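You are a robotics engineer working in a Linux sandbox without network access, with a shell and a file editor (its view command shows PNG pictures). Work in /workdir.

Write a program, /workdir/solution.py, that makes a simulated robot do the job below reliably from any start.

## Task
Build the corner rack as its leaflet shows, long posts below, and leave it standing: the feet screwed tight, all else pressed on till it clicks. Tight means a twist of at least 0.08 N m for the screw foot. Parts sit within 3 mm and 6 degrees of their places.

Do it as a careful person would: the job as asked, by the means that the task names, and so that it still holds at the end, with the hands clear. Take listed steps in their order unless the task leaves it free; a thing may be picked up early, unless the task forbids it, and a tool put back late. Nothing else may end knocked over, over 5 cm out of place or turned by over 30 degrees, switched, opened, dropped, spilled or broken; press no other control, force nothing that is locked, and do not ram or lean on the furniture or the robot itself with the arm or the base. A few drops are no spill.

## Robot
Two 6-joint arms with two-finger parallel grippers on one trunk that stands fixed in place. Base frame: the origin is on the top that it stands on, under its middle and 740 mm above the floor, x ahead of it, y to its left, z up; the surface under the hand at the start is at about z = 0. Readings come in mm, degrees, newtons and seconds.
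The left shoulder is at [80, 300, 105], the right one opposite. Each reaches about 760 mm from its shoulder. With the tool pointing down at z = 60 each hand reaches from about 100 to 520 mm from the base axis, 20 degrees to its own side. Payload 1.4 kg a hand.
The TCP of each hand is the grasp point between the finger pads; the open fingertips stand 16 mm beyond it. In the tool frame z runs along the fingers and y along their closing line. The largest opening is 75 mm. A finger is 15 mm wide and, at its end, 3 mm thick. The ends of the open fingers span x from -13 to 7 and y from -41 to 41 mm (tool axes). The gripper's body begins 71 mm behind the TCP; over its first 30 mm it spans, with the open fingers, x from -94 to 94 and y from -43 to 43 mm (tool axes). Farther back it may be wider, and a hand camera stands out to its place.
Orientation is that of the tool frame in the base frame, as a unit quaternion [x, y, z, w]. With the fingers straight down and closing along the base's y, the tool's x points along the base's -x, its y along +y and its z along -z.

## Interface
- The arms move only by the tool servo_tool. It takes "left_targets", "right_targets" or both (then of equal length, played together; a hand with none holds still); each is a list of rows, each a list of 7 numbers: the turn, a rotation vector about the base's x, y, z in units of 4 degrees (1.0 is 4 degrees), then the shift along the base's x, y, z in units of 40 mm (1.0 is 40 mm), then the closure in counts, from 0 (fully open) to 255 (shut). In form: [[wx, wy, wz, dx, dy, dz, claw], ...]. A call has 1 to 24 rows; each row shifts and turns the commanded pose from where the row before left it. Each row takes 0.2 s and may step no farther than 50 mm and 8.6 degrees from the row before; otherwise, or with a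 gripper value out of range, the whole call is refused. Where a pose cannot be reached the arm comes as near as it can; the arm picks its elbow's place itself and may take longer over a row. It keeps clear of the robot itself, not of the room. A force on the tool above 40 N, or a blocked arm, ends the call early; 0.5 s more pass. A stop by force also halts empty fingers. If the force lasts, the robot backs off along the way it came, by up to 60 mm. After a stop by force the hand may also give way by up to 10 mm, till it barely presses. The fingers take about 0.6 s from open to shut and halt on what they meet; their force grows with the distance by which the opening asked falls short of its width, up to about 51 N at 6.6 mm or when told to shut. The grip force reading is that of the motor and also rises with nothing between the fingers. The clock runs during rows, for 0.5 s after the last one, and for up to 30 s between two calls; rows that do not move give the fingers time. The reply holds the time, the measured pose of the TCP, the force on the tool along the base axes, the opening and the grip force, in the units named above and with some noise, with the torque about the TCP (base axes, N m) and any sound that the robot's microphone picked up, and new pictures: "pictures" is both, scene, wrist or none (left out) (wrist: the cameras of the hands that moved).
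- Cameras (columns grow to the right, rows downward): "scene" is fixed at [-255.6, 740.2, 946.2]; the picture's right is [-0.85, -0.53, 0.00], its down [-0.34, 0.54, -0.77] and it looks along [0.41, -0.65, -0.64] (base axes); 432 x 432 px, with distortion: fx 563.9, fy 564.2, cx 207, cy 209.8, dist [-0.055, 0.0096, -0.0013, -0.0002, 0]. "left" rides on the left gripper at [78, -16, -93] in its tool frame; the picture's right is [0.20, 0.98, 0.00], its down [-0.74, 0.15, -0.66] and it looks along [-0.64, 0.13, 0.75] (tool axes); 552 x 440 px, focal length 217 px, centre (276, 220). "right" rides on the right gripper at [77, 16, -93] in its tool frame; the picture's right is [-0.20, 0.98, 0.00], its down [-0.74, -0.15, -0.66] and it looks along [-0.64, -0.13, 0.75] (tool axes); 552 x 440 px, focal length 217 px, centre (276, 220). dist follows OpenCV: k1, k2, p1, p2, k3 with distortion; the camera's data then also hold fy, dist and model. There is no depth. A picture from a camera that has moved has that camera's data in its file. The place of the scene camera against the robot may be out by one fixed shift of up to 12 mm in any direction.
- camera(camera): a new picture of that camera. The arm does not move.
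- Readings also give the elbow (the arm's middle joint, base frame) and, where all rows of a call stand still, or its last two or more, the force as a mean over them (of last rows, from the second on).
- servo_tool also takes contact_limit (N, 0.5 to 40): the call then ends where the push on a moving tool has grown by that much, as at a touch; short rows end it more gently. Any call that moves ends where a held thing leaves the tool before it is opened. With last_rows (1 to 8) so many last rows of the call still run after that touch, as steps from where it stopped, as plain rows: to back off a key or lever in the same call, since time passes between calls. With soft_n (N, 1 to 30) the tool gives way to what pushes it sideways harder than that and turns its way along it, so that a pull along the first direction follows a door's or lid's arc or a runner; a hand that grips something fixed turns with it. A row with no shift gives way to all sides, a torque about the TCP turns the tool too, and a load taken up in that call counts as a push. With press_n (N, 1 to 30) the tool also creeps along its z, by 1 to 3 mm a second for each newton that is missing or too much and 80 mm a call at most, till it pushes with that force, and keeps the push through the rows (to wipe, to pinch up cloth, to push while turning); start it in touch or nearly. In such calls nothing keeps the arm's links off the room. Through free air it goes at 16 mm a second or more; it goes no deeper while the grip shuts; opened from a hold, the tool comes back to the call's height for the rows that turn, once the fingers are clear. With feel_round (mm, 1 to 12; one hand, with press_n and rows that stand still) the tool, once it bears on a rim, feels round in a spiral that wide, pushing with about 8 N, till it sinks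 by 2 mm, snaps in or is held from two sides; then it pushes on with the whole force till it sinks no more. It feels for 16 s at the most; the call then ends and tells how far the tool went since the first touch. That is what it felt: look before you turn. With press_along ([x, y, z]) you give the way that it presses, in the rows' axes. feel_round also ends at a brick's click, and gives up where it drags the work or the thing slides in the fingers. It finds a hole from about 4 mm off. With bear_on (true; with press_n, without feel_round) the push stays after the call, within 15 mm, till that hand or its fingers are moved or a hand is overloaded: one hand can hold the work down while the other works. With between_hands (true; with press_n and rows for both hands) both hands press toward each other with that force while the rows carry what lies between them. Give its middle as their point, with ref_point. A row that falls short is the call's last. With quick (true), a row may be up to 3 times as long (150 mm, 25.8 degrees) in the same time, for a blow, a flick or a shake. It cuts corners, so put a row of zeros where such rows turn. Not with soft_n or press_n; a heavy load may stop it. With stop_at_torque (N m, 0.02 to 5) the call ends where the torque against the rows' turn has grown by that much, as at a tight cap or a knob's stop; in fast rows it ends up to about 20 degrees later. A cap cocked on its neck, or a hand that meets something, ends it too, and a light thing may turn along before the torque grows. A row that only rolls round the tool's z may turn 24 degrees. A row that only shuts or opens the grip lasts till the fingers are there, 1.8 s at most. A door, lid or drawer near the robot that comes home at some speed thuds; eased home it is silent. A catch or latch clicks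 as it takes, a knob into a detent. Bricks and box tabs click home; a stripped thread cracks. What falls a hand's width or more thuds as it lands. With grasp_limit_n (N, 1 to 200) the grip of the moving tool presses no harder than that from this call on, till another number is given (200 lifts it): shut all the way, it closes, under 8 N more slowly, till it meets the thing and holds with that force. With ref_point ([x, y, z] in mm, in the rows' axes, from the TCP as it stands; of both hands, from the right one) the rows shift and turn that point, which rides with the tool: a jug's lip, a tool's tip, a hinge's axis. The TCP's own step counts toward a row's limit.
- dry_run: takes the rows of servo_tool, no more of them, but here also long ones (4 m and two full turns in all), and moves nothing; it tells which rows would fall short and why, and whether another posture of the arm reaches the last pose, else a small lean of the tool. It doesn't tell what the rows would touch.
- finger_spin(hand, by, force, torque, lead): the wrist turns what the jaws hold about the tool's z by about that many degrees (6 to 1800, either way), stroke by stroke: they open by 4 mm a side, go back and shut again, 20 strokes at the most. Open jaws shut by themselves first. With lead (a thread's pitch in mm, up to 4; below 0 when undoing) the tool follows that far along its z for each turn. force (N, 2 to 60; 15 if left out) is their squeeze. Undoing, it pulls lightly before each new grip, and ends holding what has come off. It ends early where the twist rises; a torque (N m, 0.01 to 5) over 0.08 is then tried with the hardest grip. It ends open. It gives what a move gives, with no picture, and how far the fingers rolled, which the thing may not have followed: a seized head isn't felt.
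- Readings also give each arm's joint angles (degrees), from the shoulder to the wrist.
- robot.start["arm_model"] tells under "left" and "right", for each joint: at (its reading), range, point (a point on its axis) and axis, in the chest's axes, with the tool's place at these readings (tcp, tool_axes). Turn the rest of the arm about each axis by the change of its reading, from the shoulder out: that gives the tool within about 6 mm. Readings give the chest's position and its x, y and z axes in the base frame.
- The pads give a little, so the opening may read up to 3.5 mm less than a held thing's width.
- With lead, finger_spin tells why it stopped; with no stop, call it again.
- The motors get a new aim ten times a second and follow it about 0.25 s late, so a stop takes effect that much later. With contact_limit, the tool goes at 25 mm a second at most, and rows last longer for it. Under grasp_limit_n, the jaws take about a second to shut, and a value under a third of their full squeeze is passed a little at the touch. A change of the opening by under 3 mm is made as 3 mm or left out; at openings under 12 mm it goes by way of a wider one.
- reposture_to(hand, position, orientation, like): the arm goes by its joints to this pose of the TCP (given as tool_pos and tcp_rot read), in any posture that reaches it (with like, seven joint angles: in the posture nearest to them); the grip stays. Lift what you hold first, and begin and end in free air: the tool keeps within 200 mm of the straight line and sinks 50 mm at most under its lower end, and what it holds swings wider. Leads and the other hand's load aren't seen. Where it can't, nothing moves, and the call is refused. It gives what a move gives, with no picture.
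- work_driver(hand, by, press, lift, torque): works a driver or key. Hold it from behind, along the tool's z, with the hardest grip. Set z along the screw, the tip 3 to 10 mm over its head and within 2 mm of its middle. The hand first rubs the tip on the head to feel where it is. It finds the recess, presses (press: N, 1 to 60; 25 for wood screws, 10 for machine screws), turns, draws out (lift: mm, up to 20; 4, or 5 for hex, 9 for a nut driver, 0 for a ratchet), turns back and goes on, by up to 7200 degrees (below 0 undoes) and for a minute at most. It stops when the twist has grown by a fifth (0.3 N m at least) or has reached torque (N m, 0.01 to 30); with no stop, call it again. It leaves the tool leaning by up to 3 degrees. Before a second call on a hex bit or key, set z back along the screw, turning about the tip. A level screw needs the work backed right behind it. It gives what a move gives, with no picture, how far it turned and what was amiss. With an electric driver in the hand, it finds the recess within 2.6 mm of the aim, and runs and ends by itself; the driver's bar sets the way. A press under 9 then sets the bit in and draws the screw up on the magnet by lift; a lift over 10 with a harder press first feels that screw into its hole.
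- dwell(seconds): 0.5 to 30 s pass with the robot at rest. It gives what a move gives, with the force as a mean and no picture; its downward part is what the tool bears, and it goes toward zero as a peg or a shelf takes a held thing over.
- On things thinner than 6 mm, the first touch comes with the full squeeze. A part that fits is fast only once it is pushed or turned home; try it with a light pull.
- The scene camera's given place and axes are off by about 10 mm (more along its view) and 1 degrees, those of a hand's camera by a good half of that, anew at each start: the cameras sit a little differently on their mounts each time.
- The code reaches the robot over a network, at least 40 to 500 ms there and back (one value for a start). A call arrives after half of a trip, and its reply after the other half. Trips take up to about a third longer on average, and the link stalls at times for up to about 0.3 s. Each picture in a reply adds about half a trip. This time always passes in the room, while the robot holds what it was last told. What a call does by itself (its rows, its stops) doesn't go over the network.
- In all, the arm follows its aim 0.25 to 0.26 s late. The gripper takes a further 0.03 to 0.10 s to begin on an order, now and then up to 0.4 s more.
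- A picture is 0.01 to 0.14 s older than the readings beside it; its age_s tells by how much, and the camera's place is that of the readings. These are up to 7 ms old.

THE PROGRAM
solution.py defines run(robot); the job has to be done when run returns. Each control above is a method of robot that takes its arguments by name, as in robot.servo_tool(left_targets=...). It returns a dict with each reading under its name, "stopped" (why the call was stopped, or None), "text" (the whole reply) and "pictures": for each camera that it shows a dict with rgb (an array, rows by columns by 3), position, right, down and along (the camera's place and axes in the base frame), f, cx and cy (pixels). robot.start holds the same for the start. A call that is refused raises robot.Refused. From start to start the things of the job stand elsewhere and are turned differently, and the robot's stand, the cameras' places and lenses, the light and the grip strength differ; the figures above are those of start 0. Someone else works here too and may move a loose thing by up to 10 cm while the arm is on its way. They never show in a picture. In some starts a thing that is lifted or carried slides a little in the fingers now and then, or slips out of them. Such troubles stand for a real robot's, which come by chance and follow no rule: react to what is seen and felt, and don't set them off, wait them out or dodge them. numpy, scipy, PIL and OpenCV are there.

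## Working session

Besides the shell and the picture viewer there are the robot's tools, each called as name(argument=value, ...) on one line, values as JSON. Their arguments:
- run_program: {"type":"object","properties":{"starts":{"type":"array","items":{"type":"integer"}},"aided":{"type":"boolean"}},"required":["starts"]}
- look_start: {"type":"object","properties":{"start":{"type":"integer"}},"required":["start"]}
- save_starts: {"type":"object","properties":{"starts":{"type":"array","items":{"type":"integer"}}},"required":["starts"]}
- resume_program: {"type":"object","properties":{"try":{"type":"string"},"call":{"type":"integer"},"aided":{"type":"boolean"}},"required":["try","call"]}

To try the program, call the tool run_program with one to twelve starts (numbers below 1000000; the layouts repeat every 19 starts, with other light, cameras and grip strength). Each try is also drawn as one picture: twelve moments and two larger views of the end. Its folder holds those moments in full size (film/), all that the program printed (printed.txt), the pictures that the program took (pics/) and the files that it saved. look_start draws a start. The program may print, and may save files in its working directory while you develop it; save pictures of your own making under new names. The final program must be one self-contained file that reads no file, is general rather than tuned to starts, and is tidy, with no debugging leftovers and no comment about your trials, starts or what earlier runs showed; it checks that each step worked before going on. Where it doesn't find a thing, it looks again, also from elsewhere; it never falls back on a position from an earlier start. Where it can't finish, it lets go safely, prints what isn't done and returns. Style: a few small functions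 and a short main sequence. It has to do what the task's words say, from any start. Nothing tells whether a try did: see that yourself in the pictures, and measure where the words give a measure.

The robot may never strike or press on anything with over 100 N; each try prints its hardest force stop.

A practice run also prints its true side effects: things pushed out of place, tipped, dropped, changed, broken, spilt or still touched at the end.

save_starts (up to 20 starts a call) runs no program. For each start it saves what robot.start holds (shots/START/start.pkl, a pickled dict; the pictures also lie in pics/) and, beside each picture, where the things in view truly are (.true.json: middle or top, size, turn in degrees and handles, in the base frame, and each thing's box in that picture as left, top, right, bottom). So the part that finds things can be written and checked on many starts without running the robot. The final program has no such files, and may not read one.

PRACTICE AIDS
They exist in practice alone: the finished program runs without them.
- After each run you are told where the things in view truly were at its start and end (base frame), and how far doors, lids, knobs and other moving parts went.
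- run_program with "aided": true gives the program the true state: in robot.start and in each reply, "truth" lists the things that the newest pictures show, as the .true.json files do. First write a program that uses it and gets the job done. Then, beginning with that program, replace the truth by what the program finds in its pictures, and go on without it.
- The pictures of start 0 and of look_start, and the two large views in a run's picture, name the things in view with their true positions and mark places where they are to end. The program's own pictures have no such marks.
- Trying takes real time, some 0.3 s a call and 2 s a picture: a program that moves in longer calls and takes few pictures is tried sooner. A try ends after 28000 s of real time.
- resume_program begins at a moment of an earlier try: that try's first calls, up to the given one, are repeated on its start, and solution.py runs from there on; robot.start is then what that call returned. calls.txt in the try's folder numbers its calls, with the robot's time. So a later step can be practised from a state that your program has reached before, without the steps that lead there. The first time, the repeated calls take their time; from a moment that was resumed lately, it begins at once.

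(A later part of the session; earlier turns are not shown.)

```bash
cd /workdir; cat src/h_skills.py src/h_stock.py
```

```text
# ---------------------------------------------------------------- looking, picking and putting

RESTING, LAID_DOWN, IN_HAND = [2, 2, 4, 4, 4, 0.5], [2, 2, 12, 5, 5, 0.5], [1, 6, 1, 3, 0.5, 3]
SOCKET, PEG = 14.0, 12.0  # the depth of a socket, and the length of the peg of a foot or a finial


class Missing(Trouble):
    """A part is not where it was last seen."""

    def __init__(self, part, what="is not where it was"):
        super().__init__(f"the {part.name} {what}")
        self.part = part


class Unreachable(Trouble):
    """The fingers cannot get at a part."""


def travel(scene, arm, goal):
    """Takes an arm along a free way to the given readings."""
    arm.follow(route(scene, arm, goal))


def park(scene, arm):
    goal = polar(arm, *PARKED)
    if norm(goal - arm.aim) > 3:
        travel(scene, arm, goal)


def park_both(scene):
    first, second = sorted(scene.arms, key=lambda a: -a.pose[2, 3])
    with contextlib.suppress(Trouble):
        park(scene, first)
    park(scene, second)
    park(scene, first)


def refit(scene, part, shots, doubt, axes=np.eye(4)):
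    """The fit of a part, and of all that is fast with it, near its known pose; while that is poor, it is tried again from other poses."""
    group = [p for p in scene.parts if p is part or p.root is part.root and p.shape is not FOOT]
    attached = [(p.shape, inv(part.pose) @ p.pose) for p in group if p is not part]
    blockers = scene.besides(*group) + [pair for arm in {s.arm.other for s in shots} for pair in arm.body(arm.reading, arm.opening)]

    def guesses():
        by_holes = trays_in(shots[0], part.middle[2]).get(part.name.split()[0]) if "tray" in part.name else None
        yield from [by_holes.pose] if by_holes else []
        for step in RANDOM.normal(size=(12, 6)) * doubt @ np.kron(np.eye(2), axes[:3, :3]).T * np.linspace(0, 1.5, 12)[:, None]:
            yield nudge(part.pose, step, part.shape.middle)

    best = Fit(part.shape, part.pose, shots, doubt, blockers, (6, 4, 3, 2, 1.5, 1.5), axes, attached)
    for guess in guesses() if best.quality < 0.6 else []:
        fit = Fit(part.shape, guess, shots, doubt, blockers, (10, 7, 4, 3, 2, 1.5), axes, attached)
        best = fit if fit.hits > 1.15 * best.hits else best
        if best.quality > 0.6:
            break
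    best.err = truth_err(part, best.pose)  # DEV
    return best


def measure(scene, part, shots, doubt=RESTING, axes=np.eye(4)):
    """Corrects a part's pose from new pictures."""
    fit = refit(scene, part, shots, doubt, axes=axes)
    print(f"   measure {part.name} q{fit.quality:.2f} h{fit.hits}", gap(fit.pose, part.pose, part.shape.middle), "err", fit.err)  # DEV
    if fit.quality < 0.4:
        raise Missing(part)
    part.shift_to(fit.pose)


def measure_together(scene, arm, part, tray, shots):
    """Corrects the poses of a held part and of the tray that it goes to. The other hand's camera may be a little out."""
    things, doubts = (part, tray), np.r_[IN_HAND, 1, 1, 4, 4, 4, 2, 1, 1, 1, 2.5, 2.5, 2.5]
    fits = [(k, shot, refit(scene, thing, [shot], ANY_WAY)) for k, thing in enumerate(things) for shot in shots]
    print("   together", part.name, [(k, s.arm.name[0], round(f.quality, 2), f.hits, f.err) for k, s, f in fits])  # DEV
    fits = [(k, shot, fit) for k, shot, fit in fits if fit.quality > 0.4 and fit.hits > 20]
    fits = [entry for entry in fits if entry[1].arm is arm or sum(entry[1] is shot for _, shot, _ in fits) == 2]
    for k, thing in enumerate(things):
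        if not any(k == seen for seen, _, _ in fits):
            raise Missing(thing)
    axes, guesses = np.kron(np.eye(2), arm.pose[:3, :3]), [thing.pose for thing in things]
    pinch = spot(inv(part.pose), arm.pose[:3, 3])

    def unpack(x):
        held, base, slip = (x * doubts).reshape(3, 6)
        return [nudge(guesses[0], axes @ held, pinch), nudge(guesses[1], base, TRAY.middle)], nudge(np.eye(4), slip, arm.pose[:3, 3])

    def misses(x):
        poses, slip = unpack(x)
        return np.concatenate([x] + [fit.weights @ gap(fit.pose, poses[k] if shot.arm is arm else slip @ poses[k], things[k].shape.middle)
                                     for k, shot, fit in fits])

    solution = least_squares(misses, np.zeros(18), loss="soft_l1", f_scale=2.5)
    print("      ", solution.x * doubts, round(solution.cost, 1))  # DEV
    for thing, T in zip(things, unpack(solution.x)[0]):
        thing.shift_to(T)


def grasp(scene, arm, part, grip):
    """Shuts the fingers on a part in a given way."""
    arm.open_to(grip.opening)
    travel(scene, arm, arm.model.reading_for(part.pose @ grip.tool @ shift(z=-BACK)))
    measure(scene, part, [arm.look()], ANY_WAY if part.carrier is arm.other else RESTING)
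    tool = part.pose @ grip.tool
    arm.settle(tool @ shift(z=-BACK / 2), 1.5)
    arm.settle(tool, 0.9, (0, 0, 12))
    arm.grip()
    print(f"   gripped {part.name} at {arm.opening} of {grip.width:.1f}", gap(tool, arm.pose))  # DEV
    if not 0.4 * grip.width < arm.opening < grip.width + 3:
        raise Missing(part)
    part.grip = grip


def check_hold(scene, arm, part):
    """Makes sure that a part is still between the fingers, and sees how it sits there."""
    if arm.opening < 0.4 * part.grip.width:
        raise Missing(part, "has slipped out")
    with contextlib.suppress(Missing):
        measure(scene, part, [arm.look()], IN_HAND, arm.pose)


def fetch(scene, arm, part, grip):
    """Picks a part up."""
    grasp(scene, arm, part, grip)
    part.origin, part.carrier, part.offset, part.seat = part.pose, arm, inv(grip.tool), None
    arm.settle(shift(z=RISE) @ arm.pose, 4)
    check_hold(scene, arm, part)


def release(arm, opening):
    """Opens the fingers and backs the hand off along them."""
    tool = arm.pose
    arm.follow([arm.reading], 6)
    arm.open_to(opening)
    arm.glide(tool @ shift(z=-BACK))


def carry(scene, arm, part, goal):
    """Takes a held part to some way above a goal. Returns the goal, turned as the arm reaches it best."""
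    goals = goal @ equals(part.shape)
    costs = station_costs(arm, goals @ inv(part.offset), part.grip.width, scene.obstacles(arm))
    if not np.isfinite(costs.min()):
        raise Trouble(f"the {part.name} cannot be put in its place as it is held")
    hovers = arm.model.reading_for(shift(z=RISE + np.linspace(0, part.shape.reach / 4, 6)) @ goals[costs.argmin()] @ inv(part.offset))
    travel(scene, arm, hovers[arm.model.room(hovers) > 2.5][-1])
    check_hold(scene, arm, part)
    return goals[costs.argmin()]


def touch_down(arm, tool, point):
    """Lowers a point of the tool on the line to a pose till it meets something. Returns how far above that it is."""
    for height, within in ((SOCKET + 7, 1.5), (SOCKET + 3, 0.6)):
        arm.settle(shift(z=height) @ tool, within, point)
    lead = arm.lead
    for height in np.arange(SOCKET, -8, -3):
        arm.follow([arm.model.reading_for(shift(z=height) @ tool) + lead], 2)
        above = gap(arm.pose, tool, point)[5]
        if above > height + 6:
            break
    print("      down", height, gap(arm.pose, tool, point), arm.read("ft_force"))  # DEV
    return above


def set_down(scene, arm, part, goal):
    """Sets a held part down gently and sees how it lies."""
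    goal = carry(scene, arm, part, goal)
    touch_down(arm, goal @ inv(part.offset), spot(part.offset, part.shape.middle))
    part.carrier, part.offset = None, goal
    release(arm, part.grip.opening)
    measure(scene, part, [arm.look()], LAID_DOWN)


def relocate(scene, part, spots, awkwardness, grips):
    """Moves a part to the best of some poses on the table; `awkwardness` tells what the next step would cost there."""
    spots, options = spots[scene.room_for(part, spots) > 20][:400], []
    for arm in scene.arms:
        obstacles = scene.obstacles(arm, part)
        ways = best_ways(arm, grips, part.pose, obstacles, 200)
        ways = ways.only(np.unique(np.geomspace(1, max(len(ways.style), 1), 20).astype(int))[:len(ways.style)] - 1)
        for T in spots if len(ways.style) else []:
            costs = grip_costs(arm, ways, T[None], obstacles)[0] + ways.style
            cost = costs.min() + (awkwardness(T) if np.isfinite(costs.min()) else 0)
            if np.isfinite(cost):
                options.append((cost, arm, ways.only(costs.argmin()), T))
                if len(options) % 5 == 0:
                    break
    if not options:
        raise Trouble(f"there is no better place for the {part.name}")
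    _, arm, grip, T = min(options, key=lambda option: option[0])
    print("   relocate", part.name, arm.name, part.middle, spot(T, part.shape.middle), np.array([o[0] for o in options]))  # DEV
    fetch(scene, arm, part, grip)
    set_down(scene, arm, part, T)
    park(scene, arm)


def ways_out(scene, arm, part):
    """Free straight moves of a part toward open ground within an arm's reach, best first."""
    toward, length = grid(np.arange(0, 360, 8), [30, 60, 100, 150, 220])
    paths = part.middle + arc(1, 0, toward)[:, None] * np.linspace(0, length, 16).T[..., None]
    worth = -length / 25 - np.maximum(np.abs(norm(paths[:, -1] - arm.base) - 290) - 110, 0)
    for shape, T in scene.things(part) + scene.fixtures:
        room = shape.distance(place(inv(T), paths), 100)
        worth -= np.maximum((80 if shape.half[2] > 100 else 40) - room[:, -1], 0)
        worth[room.min(1) < np.minimum(room[:, 0] - 1, 13)] = -np.inf
    return (paths[:, -1] - part.middle)[np.argsort(-worth)[:min(40, np.isfinite(worth).sum())]]


def push_out(scene, part, count=1500, opening=8):
    """Pushes a part that the fingers cannot get round some way toward open ground."""
    arm, corners = min(scene.arms, key=lambda a: norm(part.middle - a.base)), place(part.pose, part.shape.skin)
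    tools = tool_at((0, 0, 0), RANDOM.uniform(0, 360, count), RANDOM.uniform(0, 40, count), RANDOM.uniform(0, 360, count))
    for move in ways_out(scene, arm, part):
        behind = part.middle + unit(move) * (((corners - part.middle) @ unit(move)).min() - 14)
        starts = tips_at(tools, np.r_[behind[:2], corners[:, 2].min() + 3], opening)
        stroke = unit(move) * (min(norm(move), 70) + 7)
        costs = station_costs(arm, starts, opening, scene.obstacles(arm))
        for share in (0.3, 0.65, 1):
            possible = np.isfinite(costs)
            costs[possible] += station_costs(arm, shift(*share * stroke) @ starts[possible], opening, scene.obstacles(arm, part))
        if np.isfinite(costs.min()):
            break
    else:
        raise Unreachable(f"the fingers cannot get at the {part.name}")
    tool, before = starts[costs.argmin()], part.middle
    print("   push out", part.name, part.middle, move, costs.min())  # DEV
    arm.open_to(opening)
    travel(scene, arm, arm.model.reading_for(tool @ shift(z=-BACK)))
    measure(scene, part, [arm.look()])
    tool = shift(*(part.middle - before) * [1, 1, 0]) @ tool
    arm.settle(tool @ shift(z=-BACK / 2), 1.5)
    arm.settle(tool, 0.9, TIP)
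    for share in np.linspace(0.25, 1, 4):
        arm.glide(shift(*share * stroke) @ tool, 4)
    arm.glide(shift(*(stroke - 3 * unit(move))) @ tool @ shift(z=-BACK))
    part.pose, part.lost = shift(*stroke) @ part.pose, True


# ---------------------------------------------------------------- keeping track of the parts

def look_over(scene, shots, near):
    """New pictures of the spots of the table that too few pictures show, those near a given point first."""
    spots = np.stack(grid(np.arange(130, 600, 20), np.arange(-570, 250, 20), [10.0]), 1)
    spots[BLOCK.distance(place(inv(scene.the("block").pose), spots)) < 0, 2] += BLOCK_TOP
    spots = spots[np.min([shape.distance(place(inv(T), spots)) for shape, T in scene.things() + scene.fixtures], 0) > 6]
    counts = sum((s.sees(spots, scene.things()) & (norm(spots - s.camera[:3, 3]) < 380) for s in shots), np.zeros(len(spots)))
    poor, added = spots[counts < 4], []
    for _ in range(3):
        if len(poor) == 0:
            break
        patches = norm(poor[:, None] - poor) < 75
        patch = patches[np.argmax(patches.sum(1) / (100 + norm(poor - near)) ** 2)]
        arm = min(scene.arms, key=lambda a: norm(poor[patch].mean(0) - a.base))
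        for reading in choose_views(scene, arm, poor[patch], 3):
            travel(scene, arm, reading)
            added.append(arm.look())
        park(scene, arm)
        poor = poor[~patch]
    return added


def find_small_parts(scene, shots):
    """Finds lost parts by their colour."""
    for tint in (BRASS, BLACK):
        lost = sorted((p for p in scene.parts if p.lost and p.shape.tint is tint), key=lambda p: p.shape is RAIL)
        if lost:
            top = 120 if any("post" in p.name for p in lost) else 62
            cloud = Cloud(shots, tint, (110, -590, 1), (610, 260, top), scene.things() + scene.fixtures[:3])
        for part in lost * 2:
            fit = part.lost and find_loose(part.shape, cloud, scene.things())
            if fit:
                part.carrier, part.offset, part.lost = None, rested(part.shape, fit.pose), False
                cloud.remove(part.shape, part.pose)


def find_tray(tray, shots):
    """Finds a lost tray by its holes."""
    fits = [trays_in(shot, tray.middle[2] if tray.fitted else 15).get(tray.name.split()[0]) for shot in shots]
    if any(fits):
        tray.shift_to(max(filter(None, fits), key=lambda fit: fit.hits).pose)
        tray.lost = False


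def seek(scene, shots):
    """Finds the lost parts, looking again from elsewhere as long as one is missing."""
    new = shots
    for _ in range(5):
        for part in scene.parts:
            if part.lost and "tray" in part.name:
                find_tray(part, new)
        find_small_parts(scene, shots)
        lost = [p for p in scene.parts if p.lost]
        print("   seek: lost", [p.name for p in lost], len(shots))  # DEV
        if not lost:
            return
        new = look_over(scene, shots, lost[0].middle)
        shots = shots + new
    raise Trouble(f"the {lost[0].name} is nowhere to be seen")


def take_stock(scene, near):
    """Looks at the things around a point again, and seeks those that are not where they were."""
    shots, block = look_over(scene, [], near), scene.the("block")
    for part in sorted(scene.parts, key=lambda p: -p.shape.reach):
        covered = any(p.carrier is part and p.fitted and "tray" in p.name for p in scene.parts)
        if part.lost or covered or part.fast and "tray" not in part.name:
            continue
        views = best_views(shots, part.shape, part.pose, scene.besides(part), 3)
        if len(views) < 3 or views[-1].sees(place(part.pose, part.shape.skin[::5]), scene.besides(part)).mean() < 0.5:
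            continue
        fit = refit(scene, part, views, FLAT if part is block else RESTING)
        print(f"   stock {part.name} q{fit.quality:.2f} h{fit.hits}", gap(fit.pose, part.pose, part.shape.middle)) if fit.quality < 0.55 else 0  # DEV
        if part is block:
            part.pose = max(fit, fit if fit.quality > 0.4 else find_block(shots), key=lambda f: f.hits).pose
        elif fit.quality < 0.4:
            part.lost, part.seat = True, part.seat if part.fast else None
        else:
            part.shift_to(fit.pose)
    seek(scene, shots)


def first_stock(link):
    """Surveys the table, calibrates the arms and finds all parts."""
    for arm in link.arms:
        arm.follow([polar(arm, *RAISED)])
    left, right = shots = [survey(arm) for arm in link.arms]
    sightings = [Sighting(name, shot, fit) for shot in left + right for name, fit in trays_in(shot).items()]
    trays = calibrate(link.arms, sightings, [fingertip_pixels(own) for own in shots])
    for shot in left + right:
        shot.locate()
    scene = Scene(link.arms)
    scene.fixtures = find_fixtures(left + right, trays)
    for name, shape in (("grey", TRAY), ("pink", TRAY), ("white", TOP_TRAY)):
        scene.add(f"{name} tray", shape, trays.get(name, shift(300))).lost = name not in trays
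    block = scene.add("block", BLOCK, find_block(right).pose)
    for name, shape, z in (("foot", FOOT, 9), ("short post", SHORT_POST, 5), ("long post", LONG_POST, 5)):
        for y in BLOCK_COLUMNS:
            scene.add(name, shape, block.pose @ shift(BLOCK_ROWS[name], y, z), block)
    for name, shape in [("guard rail", RAIL)] + [("finial", FINIAL)] * 3:
        scene.add(name, shape, block.pose).lost = True
    seek(scene, left + right)
    return scene
```

```bash
cd /workdir; cat src/i_feet.py src/j_flip.py src/k_rack.py src/l_main.py
```

```text
# ---------------------------------------------------------------- screwing the feet in

FOOT_GRIP, FOOT_PUSH, HOLD_DOWN = 13, 3.0, 10.0  # newtons; the light grip slips on a tight foot before its thread can strip
FREE_TURNS, MOST_TURNS, TIGHT = 2000, 3400, 0.14  # degrees; N m on top of the twist of a running foot
HOLD_POINTS = np.array([[30, 0, 0], [55, 0, 0], [55, 30, 0], [55, -30, 0], [78, 0, 0], [78, 28, 0], [78, -28, 0], [78, 55, 0], [78, -55, 0]])
TOOL_OVER_TRAY, ROLLS = 22.0, np.arange(-105, 106, 15)


def socket_tool(arm, tray, socket, height, roll):
    """The tool upright over a socket of the tray that lies upside down."""
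    point = spot(tray, [*socket, -height])
    return tool_at(point, heading(point - arm.base), 0, roll)


def plan_screwing(scene, arm, tray, T, socket):
    """Cost, rolls of a stroke and the other hand's pose for screwing a foot into the tray if it lay at T."""
    obstacles = scene.things(tray, arm) + scene.riding(tray, T) + scene.fixtures + [TABLE]
    tools = socket_tool(arm, T, socket, TOOL_OVER_TRAY, ROLLS)
    free = np.isfinite(station_costs(arm, tools, 42, obstacles))
    points = HOLD_POINTS[norm(HOLD_POINTS[:, :2] - socket) > 60]
    holds = touches(arm.other, place(T, points), [20, 30, 40, 48])
    costs = station_costs(arm.other, shift(z=6) @ holds, SHUT, obstacles)
    costs += np.abs(arm.other.strain(holds, HOLD_DOWN * UP, TIP)).max(-1) / 10
    holds, costs = holds[np.isfinite(costs)], costs[np.isfinite(costs)]
    best = np.inf, None, None
    if free.any() and len(holds):
        holder, apart = arm.other.body(arm.other.model.reading_for(holds), SHUT), np.zeros((len(ROLLS), len(holds)))
        for k in np.flatnonzero(free):
            readings = arm.model.reading_for(np.array([tools[k], shift(z=BACK) @ tools[k]]))
            apart[k] = clearances(holder, [pair for q in readings for pair in arm.body(q, 42)]).min(0)
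        for first, last in itertools.combinations(range(len(ROLLS)), 2):
            least = apart[first:last + 1].min(0)
            total = np.where(least > 10, costs + 25 / (np.abs(least) + 1) + 30 / (last - first), np.inf)
            if last - first > 3 and total.min() < best[0]:
                best = total.min(), ROLLS[first:last + 1], holds[total.argmin()]
    return best


def hover_over(scene, arm, tray, tool):
    """Brings the nearly shut fingertips over a pose on a tray. Returns that pose as the tray is seen from there."""
    tool = inv(tray.pose) @ tool
    arm.open_to(SHUT)
    travel(scene, arm, arm.model.reading_for(shift(z=RISE) @ tray.pose @ tool))
    measure(scene, tray, [arm.look()], FLAT)
    return tray.pose @ tool


def twist(arm, tools):
    """Turns the gripped foot through these poses, bearing on it. Returns the twist that the wrist feels then."""
    arm.follow(arm.leaning(tools, -FOOT_PUSH * UP), quick=True)
    return arm.read("ft_torque")[2]


def screw_tight(scene, arm, foot, rolls):
    """Turns the gripped foot in, stroke by stroke; near the thread's end in short steps, till the twist rises."""
    tray, socket, height, running = foot.carrier, foot.offset[:2, 3], arm.pose[2, 3] - foot.carrier.pose[2, 3], [0.05]
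    for stroke in itertools.count(1):
        tools = socket_tool(arm, tray.pose, socket, height, rolls)
        brisk = np.clip((FREE_TURNS - foot.turned) // 15, 0, len(rolls) - 1)
        foot.turned += np.ptp(rolls)
        if brisk:
            running.append(twist(arm, tools[1:brisk + 1]))
        for k in range(brisk + 1, len(rolls)):
            felt = twist(arm, tools[k:k + 1])
            print("      ", foot.turned - np.ptp(rolls) + 15 * k, felt, (arm.aim - arm.reading)[5].round(2), arm.pose[:3, 3] - tools[0, :3, 3]) if felt > 0.12 else 0  # DEV
            if felt > np.median(running) + TIGHT:
                return
        if foot.turned > MOST_TURNS:
            foot.seat, foot.turned = None, 0
            raise Trouble("a foot does not come tight")
        height = TOOL_OVER_TRAY
        back = arm.model.reading_for(socket_tool(arm, tray.pose, socket, height, rolls[::-1]))
        arm.claw = claw_for(42)
        arm.follow([arm.aim, arm.aim, *back], 6, quick=True)
        if stroke % 3 == 0:
            measure(scene, tray, [arm.look()], FLAT)
        arm.claw = 255
        arm.follow([arm.model.reading_for(socket_tool(arm, tray.pose, socket, height, rolls[0]))], rest=5, grasp_limit_n=FOOT_GRIP)


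def foot_grips(scene):
    """Ways to hold the tray by a foot that is screwed in."""
    tools = tool_at((0, 0, 22), 0, np.array([-12, 0, 10, 20])) @ shift(z=-10)
    tools = [foot.offset @ spin @ tool for foot in scene.named("foot") if foot.fast for spin in SPINS[::2] for tool in tools]
    return Grips.of(tools, 0, grips_for(FOOT).width[0])


def handy_spots(tray, socket):
    """Poses of the upturned tray with a socket near the right arm and the rest toward the left one, handiest first."""
    x, y, toward = grid(np.arange(220, 421, 25), np.arange(-290, -89, 25), np.arange(45, 136, 15))
    spots = shift(x, y, TRAY_HEIGHT) @ turn(2, toward + heading(SOCKETS.mean(0) - socket)) @ turn(0, 180) @ shift(*-socket)
    return spots[np.argsort(np.hypot(x - 290, y + 210) + np.abs(toward - 90))]


def start_foot(scene, tray, seat, rolls, hold):
    """Fetches a foot and sets it on a socket of the tray, which the left hand holds down."""
    holder, arm = scene.arms
    upright = grips_for(FOOT).only(lean(grips_for(FOOT).tool) > 179)
    feet = [foot for foot in scene.loose("foot") if foot.carrier is tray] or scene.loose("foot")
    errand = min((Errand(scene, arm, foot, tray.pose @ seat, upright) for foot in feet), key=lambda e: e.cost)
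    if errand.grip is None:
        raise Trouble("no foot can be taken from above")
    foot = errand.part
    fetch(scene, arm, foot, errand.grip)
    hold_down(scene, holder, tray, hold)
    hover = socket_tool(arm, tray.pose, seat[:2, 3], foot.offset[2, 3] + RISE - PEG, rolls[0])
    travel(scene, arm, arm.model.reading_for(hover))
    measure_together(scene, arm, foot, tray, [arm.look(), holder.look()])
    seat = seat @ turn(2, heading((inv(tray.pose @ seat) @ hover @ foot.offset)[:3, 0]))
    touch_down(arm, tray.pose @ seat @ inv(foot.offset), foot.offset[:3, 3])
    foot.fit(tray, seat)
    return foot


def hold_down(scene, arm, tray, tool):
    tool = hover_over(scene, arm, tray, tool)
    arm.settle(shift(z=3) @ tool, 1.5)
    arm.follow([arm.leaning(tool, -HOLD_DOWN * UP, TIP)], 8)


def screw_foot(scene, socket):
    """Screws a foot into a socket of the upturned grey tray."""
    tray, (holder, arm), seat = scene.the("grey tray"), scene.arms, shift(*socket, PEG) @ turn(0, 180)
    foot, (cost, rolls, hold) = scene.seated(tray, seat), plan_screwing(scene, arm, tray, tray.pose, socket)
    if cost > 9 and any(part.fast for part in scene.parts):
        relocate(scene, tray, handy_spots(tray, socket), lambda T: plan_screwing(scene, arm, tray, T, socket)[0], foot_grips(scene))
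        cost, rolls, hold = plan_screwing(scene, arm, tray, tray.pose, socket)
    if hold is None:
        raise Trouble("the hands cannot get at a socket of the grey tray")
    if foot is None:
        foot = start_foot(scene, tray, seat, rolls, hold)
    elif not foot.fast:
        hold_down(scene, holder, tray, hold)
        tool = socket_tool(arm, tray.pose, socket, TOOL_OVER_TRAY + 4, rolls[0])
        grasp(scene, arm, tray, foot.grip._replace(tool=inv(tray.pose) @ tool))
        arm.grip(FOOT_GRIP)
    screw_tight(scene, arm, foot, rolls)
    foot.fit(tray, foot.seat, fast=True)


# ---------------------------------------------------------------- turning the grey tray over

FOOT_HEIGHT = 16.0


def plan_handover(scene, tray, site):
    """A pose in the air, on edge, at which the right hand can give the tray by a foot and the left take it by its wall."""
    (left, right), count = scene.arms, 150
    obstacles = scene.things(tray) + scene.fixtures + [TABLE]
    gives, takes = best_ways(right, foot_grips(scene), tray.pose, obstacles, 60), best_ways(left, grips_for(TRAY), site, obstacles)
    x, y, z, toward, tilt, spin = RANDOM.uniform([230, -70, 150, 55, 60, 0], [380, 70, 240, 125, 110, 360], (count, 6)).T
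    poses = shift(x, y, z) @ turn(2, toward) @ turn(1, tilt) @ turn(2, spin) @ shift(*-TRAY.middle)
    poses = poses[scene.room_for(tray, poses) > FAR - 1]
    levers = (spot(poses, TRAY.middle)[:, None] - (poses[:, None] @ gives.tool)[..., :3, 3])
    unscrewing = np.abs((np.cross(levers, UP) * poses[:, None, :3, 2]).sum(-1))
    giving = grip_costs(right, gives, poses, obstacles) + gives.style + unscrewing / 15 + (levers[..., 2] > 0) * 9
    taking = grip_costs(left, takes, poses, obstacles) + takes.style
    costs = giving[:, :, None] + taking[:, None, :]
    for index in np.argsort(costs, axis=None)[:min(400, np.isfinite(costs).sum())]:
        k, give, take = np.unravel_index(index, costs.shape)
        giver = right.body(right.model.reading_for(poses[k] @ gives.tool[give]), gives.opening[give])
        taker = left.body(left.model.reading_for(poses[k] @ takes.tool[take] @ shift(z=[0, -BACK])), takes.opening[take])
        if clearances(taker, giver).min() > FAR - 1:
            print("   handover", costs.min(), costs[k, give, take], spot(poses[k], TRAY.middle), poses[k][:3, 2], unscrewing[k, give])  # DEV
            return poses[k], gives.only(give), takes.only(take)
    raise Trouble("the hands find no way to turn the grey tray over")


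def turn_over(scene, tray, site):
    """Passes the grey tray from hand to hand and stands it on its feet."""
    left, right = scene.arms
    in_air, give, take = plan_handover(scene, tray, site)
    fetch(scene, right, tray, give)
    travel(scene, right, right.model.reading_for(in_air @ give.tool))
    check_hold(scene, right, tray)
    right.settle(in_air @ inv(tray.offset), 3)
    grasp(scene, left, tray, take)
    tray.origin, tray.carrier, tray.offset = site, left, inv(take.tool)
    release(right, give.opening)
    park(scene, right)
    set_down(scene, left, tray, site)


# ---------------------------------------------------------------- building upward

def in_sockets(name, tray, depth=SOCKET):
    return [(name, tray, shift(*socket, TRAY_HEIGHT - depth)) for socket in SOCKETS]


def on_posts(name, tray, post):
    return [(name, tray, shift(z=TRAY_HEIGHT + 2 * post.half[2] - 2 * SOCKET))]


# The leaflet's steps after the feet: the part, the tray that it goes on and its seat there.
STEPS = [*in_sockets("long post", "grey tray"), *on_posts("pink tray", "grey tray", LONG_POST),
         *in_sockets("short post", "pink tray"), *on_posts("white tray", "pink tray", SHORT_POST),
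         *in_sockets("finial", "white tray", PEG), ("guard rail", "white tray", shift(RAIL_SOCKETS[0, 0], 0, TRAY_HEIGHT - PEG))]


def foresee(scene, site, step, part=None):
    """The errands for a step, were the rack built up to it at a site."""
    with scene.imagined():
        scene.the("grey tray").pose = site
        for name, tray, seat in STEPS[:step]:
            next(p for p in scene.loose(name) if p is not part).fit(scene.the(tray), seat)
        name, tray, seat = STEPS[step]
        return errands_for(scene, [part or scene.loose(name)[0]], scene.the(tray).pose @ seat)


def lying(part):
    """The way to lie on the table, with its middle over the origin, that is nearest to how a part is turned now."""
    poses = turn(1, {TRAY: 0, TOP_TRAY: 0, RAIL: 72}.get(part.shape, 90)) @ turn(2, np.arange(0, 360, 2) * (len(equals(part.shape)) > 1))
    T = poses[np.argmax(poses[:, 2, :3] @ part.pose[2, :3])] @ shift(*-part.shape.middle)
    return shift(z=-place(T, np.vstack(part.shape.pieces))[:, 2].min()) @ T


def detour_cost(errand):
    """The cost of an errand if its part is first laid down somewhere handy."""
    from_above = lean(lying(errand.part) @ errand.ways[:, None] @ errand.grips.tool).max(0) > 158
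    return errand.grips.style[from_above].min(initial=np.inf) + (30 if lean(errand.part.pose) < 30 else 8)


def choose_site(scene):
    """Where the rack is best built: clear of the other things, and so that the hands can bring all of them."""
    tray = scene.the("grey tray")
    x, y, yaw = grid(np.arange(260, 421, 20), np.arange(-140, 21, 20), np.arange(0, 360, 15))
    sites = shift(x, y, FOOT_HEIGHT) @ turn(2, yaw) @ shift(-SOCKETS[:, 0].mean())
    outlines, crowding = place(sites, TRAY.skin[::9])[..., :2], np.hypot(x - 330, y + 50) / 100
    for part in scene.parts:
        if not part.rides_on(tray):
            apart = cKDTree(place(part.pose, part.shape.skin)[:, :2]).query(outlines)[0].min(1)
            crowding += np.where(apart < 22, 4 if part.shape in (FINIAL, RAIL) else np.inf, 0) + 60 / np.maximum(apart, 22)
    best, least = None, np.inf
    for _ in range(80):
        k = crowding.argmin()
        cost = crowding[k]
        log = []  # DEV
        for step in (11, 7, 3, 10, 9, 8):
            if cost + 2 * (step > 8) < least:
                errands = foresee(scene, sites[k], step)
                detour = min(map(detour_cost, errands))
                cost += detour / 4 if STEPS[step][0] == "finial" else min(errands[0].cost, detour)
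                log.append((round(float(errands[0].cost), 1), round(float(detour), 1)))  # DEV
            else:
                cost = np.inf
        if cost < least:
            best, least = sites[k], cost
            chosen = x[k], y[k], yaw[k], round(crowding[k], 1), round(cost, 1), log  # DEV
        crowding[np.hypot(x - x[k], y - y[k]) + 3 * np.abs(yaw - yaw[k]) < 45] = np.inf
    if best is None:
        raise Trouble("there is no room to build the rack")
    print("   site", *chosen)  # DEV
    return best


def free_up(scene, part):
    """Ways to lift a part; one that is hemmed in is first pushed out."""
    if "tray" in part.name:
        return grips_for(part.shape)
    for tolerated in (5, 5, 5, 6, 6, 7, 8, np.inf):
        grips = rough_grips(part)
        if min(best_ways(arm, grips, part.pose, scene.obstacles(arm, part), 1).style.min(initial=np.inf) for arm in scene.arms) < tolerated:
            return grips
        try:
            push_out(scene, part)
        except Unreachable:
            continue
        park_both(scene)
        take_stock(scene, part.middle)
    raise Trouble(f"the fingers cannot get round the {part.name}")


def lay_ready(scene, errands, keep_free=()):
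    """Lays a part down so that one of its errands becomes easy."""
    part, count = errands[0].part, 2500

    def awkwardness(T):
        in_the_way = keep_free and clearances([(part.shape, T[None])], keep_free).min() < 15
        return np.inf if in_the_way else min(errand.plan(T)[0] for errand in errands)

    grips = free_up(scene, part)
    x, y, yaw = RANDOM.uniform([130, -520, 0], [540, 260, 360], (count, 3)).T
    spots = shift(x, y) @ turn(2, yaw) @ lying(part)
    reach = np.abs(norm(spots[:, :3, 3] - min(errands, key=detour_cost).arm.base) - 290)
    relocate(scene, part, spots[np.argsort(reach + norm(spots[:, :3, 3] - part.middle) / 3)], awkwardness, grips)


def clear_site(scene, site):
    """Lays out the rail and the finials that are near the site, so that they can be fetched once the rack stands."""
    footprint = [(TRAY, shift(z=-FOOT_HEIGHT) @ site)]
    for step, part in zip((11, 8, 9, 10), scene.named("guard rail") + scene.named("finial")):
        apart = TRAY.distance(place(inv(footprint[0][1]) @ part.pose, part.shape.skin), 200).min()
        errands = foresee(scene, site, step, part) if apart < 110 else None
        if errands and (apart < 15 or errands[0].cost > 12):
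            lay_ready(scene, errands, footprint)


def stand_up(scene):
    """Stands the grey tray on its feet where the rack is best built."""
    tray, site = scene.the("grey tray"), choose_site(scene)
    clear_site(scene, site)
    if lean(tray.pose) > 90:
        turn_over(scene, tray, site)
    elif norm(gap(tray.pose, site, TRAY.middle)) > 20:
        relocate(scene, tray, site[None], lambda T: 0, grips_for(TRAY))
    if lean(tray.pose) > 6:
        raise Trouble("the grey tray does not stand on its feet")


def take_for(scene, name, goal):
    """Picks up a part in a way that suits its goal, laying it down differently first if need be."""
    for _ in range(3):
        errands = errands_for(scene, scene.loose(name), goal)
        if errands[0].cost < min(12 + min(map(detour_cost, errands)), 99):
            print("==", name, errands[0].arm.name, errands[0].part.middle, round(errands[0].cost, 1), "tilt", round(180 - lean(errands[0].grip.tool)))  # DEV
            fetch(scene, errands[0].arm, errands[0].part, errands[0].grip)
            return errands[0].arm, errands[0].part
        lay_ready(scene, [errand for errand in errands if errand.part is errands[0].part])
    raise Trouble(f"the {name} cannot be taken in a way that suits its place")


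def line_up(scene, arm, part, tray, goal):
    """Measures a held part against the tray under it, with both hands' cameras."""
    arm.settle(shift(z=RISE) @ goal @ inv(part.offset), 3)
    shots, under = [arm.look()], np.vstack([place(p.pose, p.shape.skin) for p in scene.parts if p.root is tray.root])
    under = under[np.argsort(part.shape.distance(place(inv(goal), under), 99))[:600]]
    points = np.vstack([RANDOM.choice(place(part.pose, part.shape.skin), 30), RANDOM.choice(under, 30)])
    for reading in choose_views(scene, arm.other, points, 1, [shots[0].camera[:3, 3]]):
        travel(scene, arm.other, reading)
        shots.append(arm.other.look())
    measure_together(scene, arm, part, tray, shots)
    park(scene, arm.other)


def put_in(scene, name, tray, seat):
    """Brings a part and lowers it into its sockets. Returns it, with the hand that still holds it."""
    arm, part = take_for(scene, name, tray.pose @ seat)
    goal = carry(scene, arm, part, tray.pose @ seat)
    seat, point = inv(tray.pose) @ goal, push_point(part)
    for _ in range(4):
        line_up(scene, arm, part, tray, tray.pose @ seat)
        if touch_down(arm, tray.pose @ seat @ inv(part.offset), spot(part.offset, point)) < 8:
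            part.fit(tray, seat)
            return arm, part
    raise Trouble(f"the {name} does not go into its socket")


def push_point(part):
    """The point of a part that lies in the middle of its pegs or sockets."""
    lower_end = np.array([0, 0, 2 * part.shape.middle[2] * ("post" in part.name and lean(part.pose) > 90)])
    return np.r_[SOCKETS.mean(0), FLOOR_TOP] if "tray" in part.name else lower_end


def push_costs(arm, tools):
    """How much a push that makes a part click would strain the arm's joints."""
    return np.nan_to_num(np.abs(arm.strain(tools, 22 * UP, TIP)).max(-1), nan=np.inf)


def push_till_click(arm, part):
    """Pushes down from where the tool is, ever harder. The part is fast once a click is heard."""
    tool, clicks = arm.pose, arm.link.snaps
    for force in range(10, 33, 4):
        aim = arm.leaning(shift(z=gap(arm.pose, tool, TIP)[5].clip(-6, 0)) @ tool, -force * UP, TIP)
        if np.abs(aim - arm.reading).max() < 14 and not part.fast:
            arm.follow([aim], 4, 2)
            if arm.link.snaps > clicks:
                part.fit(part.carrier, part.seat, fast=True)
            print("      push", force, part.fast, gap(arm.pose, tool, TIP), arm.read("ft_force"), np.abs(arm.aim - arm.reading).max().round(1)) if part.fast or force == 30 else 0  # DEV
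    arm.follow([arm.model.reading_for(tool)], 6)


def press_from_above(scene, part):
    """Presses a tray on with the fingertips, or takes a new grip on another part and pushes that home."""
    options = []
    for arm in scene.arms:
        if "tray" in part.name:
            tools = inv(part.pose) @ shift(z=2) @ touches(arm, place(part.pose, [push_point(part)]), np.arange(0, 50, 8))
            grips, obstacles = Grips.of(tools, 0, 0, SHUT), scene.obstacles(arm)
        else:
            grips, obstacles = grips_for(part.shape), scene.obstacles(arm, part)
        for way in equals(part.shape):
            ways = best_ways(arm, grips._replace(tool=way @ grips.tool), part.pose, obstacles, 1000)
            costs = ways.style + push_costs(arm, part.pose @ ways.tool) / 2
            options += [(costs.min(), arm, ways.only(costs.argmin()))] if len(costs) else []
    if not options:
        raise Trouble(f"no hand can press on the {part.name}")
    cost, arm, grip = min(options, key=lambda option: option[0])
    print("   press", part.name, arm.name, round(cost, 1), "tilt", round(180 - lean(part.pose @ grip.tool)), push_costs(arm, part.pose @ grip.tool))  # DEV
    if "tray" in part.name:
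        touch_down(arm, hover_over(scene, arm, part, part.pose @ grip.tool), TIP)
    else:
        grasp(scene, arm, part, grip)
    push_till_click(arm, part)
    release(arm, grip.opening)


def press_on(scene, name, tray_name, seat):
    """Does one step of the leaflet: sets a part in its place and pushes till it clicks."""
    tray = scene.the(tray_name)
    part = scene.seated(tray, seat)
    if part is None:
        arm, part = put_in(scene, name, tray, seat)
        if "tray" not in name and push_costs(arm, arm.pose) < 11:
            push_till_click(arm, part)
        release(arm, part.grip.opening)
    if not part.fast:
        park_both(scene)
        press_from_above(scene, part)
    if not part.fast:
        raise Missing(part, "did not click")


# ---------------------------------------------------------------- the job

def free_hand(scene, arm):
    """What a hand holds goes back to where it came from; what it has dropped counts as lost."""
    part = next((part for part in scene.parts if part.carrier is arm), None)
    if part and arm.opening > 0.4 * part.grip.width:
        set_down(scene, arm, part, part.origin)
    elif part:
        part.hand_to(None)
        part.pose, part.lost = shift(z=10 - part.middle[2]) @ part.pose, True
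        arm.open_to(part.grip.opening)
    elif arm.claw == 255:
        release(arm, arm.opening + SPARE)
    elif scene.free(arm, arm.reading[None])[0] < 3:
        with contextlib.suppress(Stopped):
            release(arm, arm.opening)


def free_hands(scene):
    """Empties both hands and takes them away."""
    for arm in sorted(scene.arms, key=lambda a: (any(part.carrier is a for part in scene.parts), a is scene.arms[0])):
        free_hand(scene, arm)
    park_both(scene)


def level_rack(scene):
    """Takes out the lean and the height that measurements have given to the grey tray and all that is on it."""
    grey = scene.the("grey tray")
    top = max((p for p in scene.parts if "tray" in p.name and p.root is grey), key=lambda p: p.middle[2])
    if min(lean(grey.pose), 180 - lean(grey.pose)) < 5:
        rise = (inv(grey.pose) @ top.pose)[2, 3] + FOOT_HEIGHT * (lean(grey.pose) < 90)
        top.shift_to(shift(z=rise) @ laid_flat(top.pose, TRAY))


def persist(scene, step, *arguments):
    """Does a step; after any trouble it frees the hands, looks again and takes the step up anew."""
    trouble = None
    for _ in range(7):
        try:
            if trouble:
                free_hands(scene)
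                suspects = [p for p in scene.parts if p.lost] + [getattr(trouble, "part", scene.the("grey tray"))]
                take_stock(scene, suspects[0].middle)
            level_rack(scene)
            step(scene, *arguments)
            return free_hands(scene)
        except Trouble as caught:
            trouble = caught
            print(f"{trouble}; trying again")
            _tb.print_exc(file=_lf[0], limit=-4) if isinstance(trouble, Stopped) else 0  # DEV
    raise trouble


def leaflet(scene):
    """The steps of the job in their order, each with its name."""
    tray, arm = scene.the("grey tray"), scene.arms[1]
    sockets = sorted(SOCKETS, key=lambda socket: norm(spot(tray.pose, [*socket, 0]) - arm.base))
    return [*[("foot", screw_foot, socket) for socket in sockets], ("turning the grey tray over", stand_up),
            *[(step[0], press_on, *step) for step in STEPS]]


def run(robot):
    scene, to_do = None, [("all of the rack",)]
    try:
        scene = first_stock(Link(robot))
        to_do = leaflet(scene)
        while to_do:
            persist(scene, *to_do[0][1:])
            to_do.pop(0)
        print("The rack stands: the feet are tight and all else has clicked home.")
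    except Trouble as trouble:
        print(f"Stopping, as {trouble}. Not done: {', '.join(step[0] for step in to_do)}.")
        if scene:
            with contextlib.suppress(Trouble):
                free_hands(scene)
```

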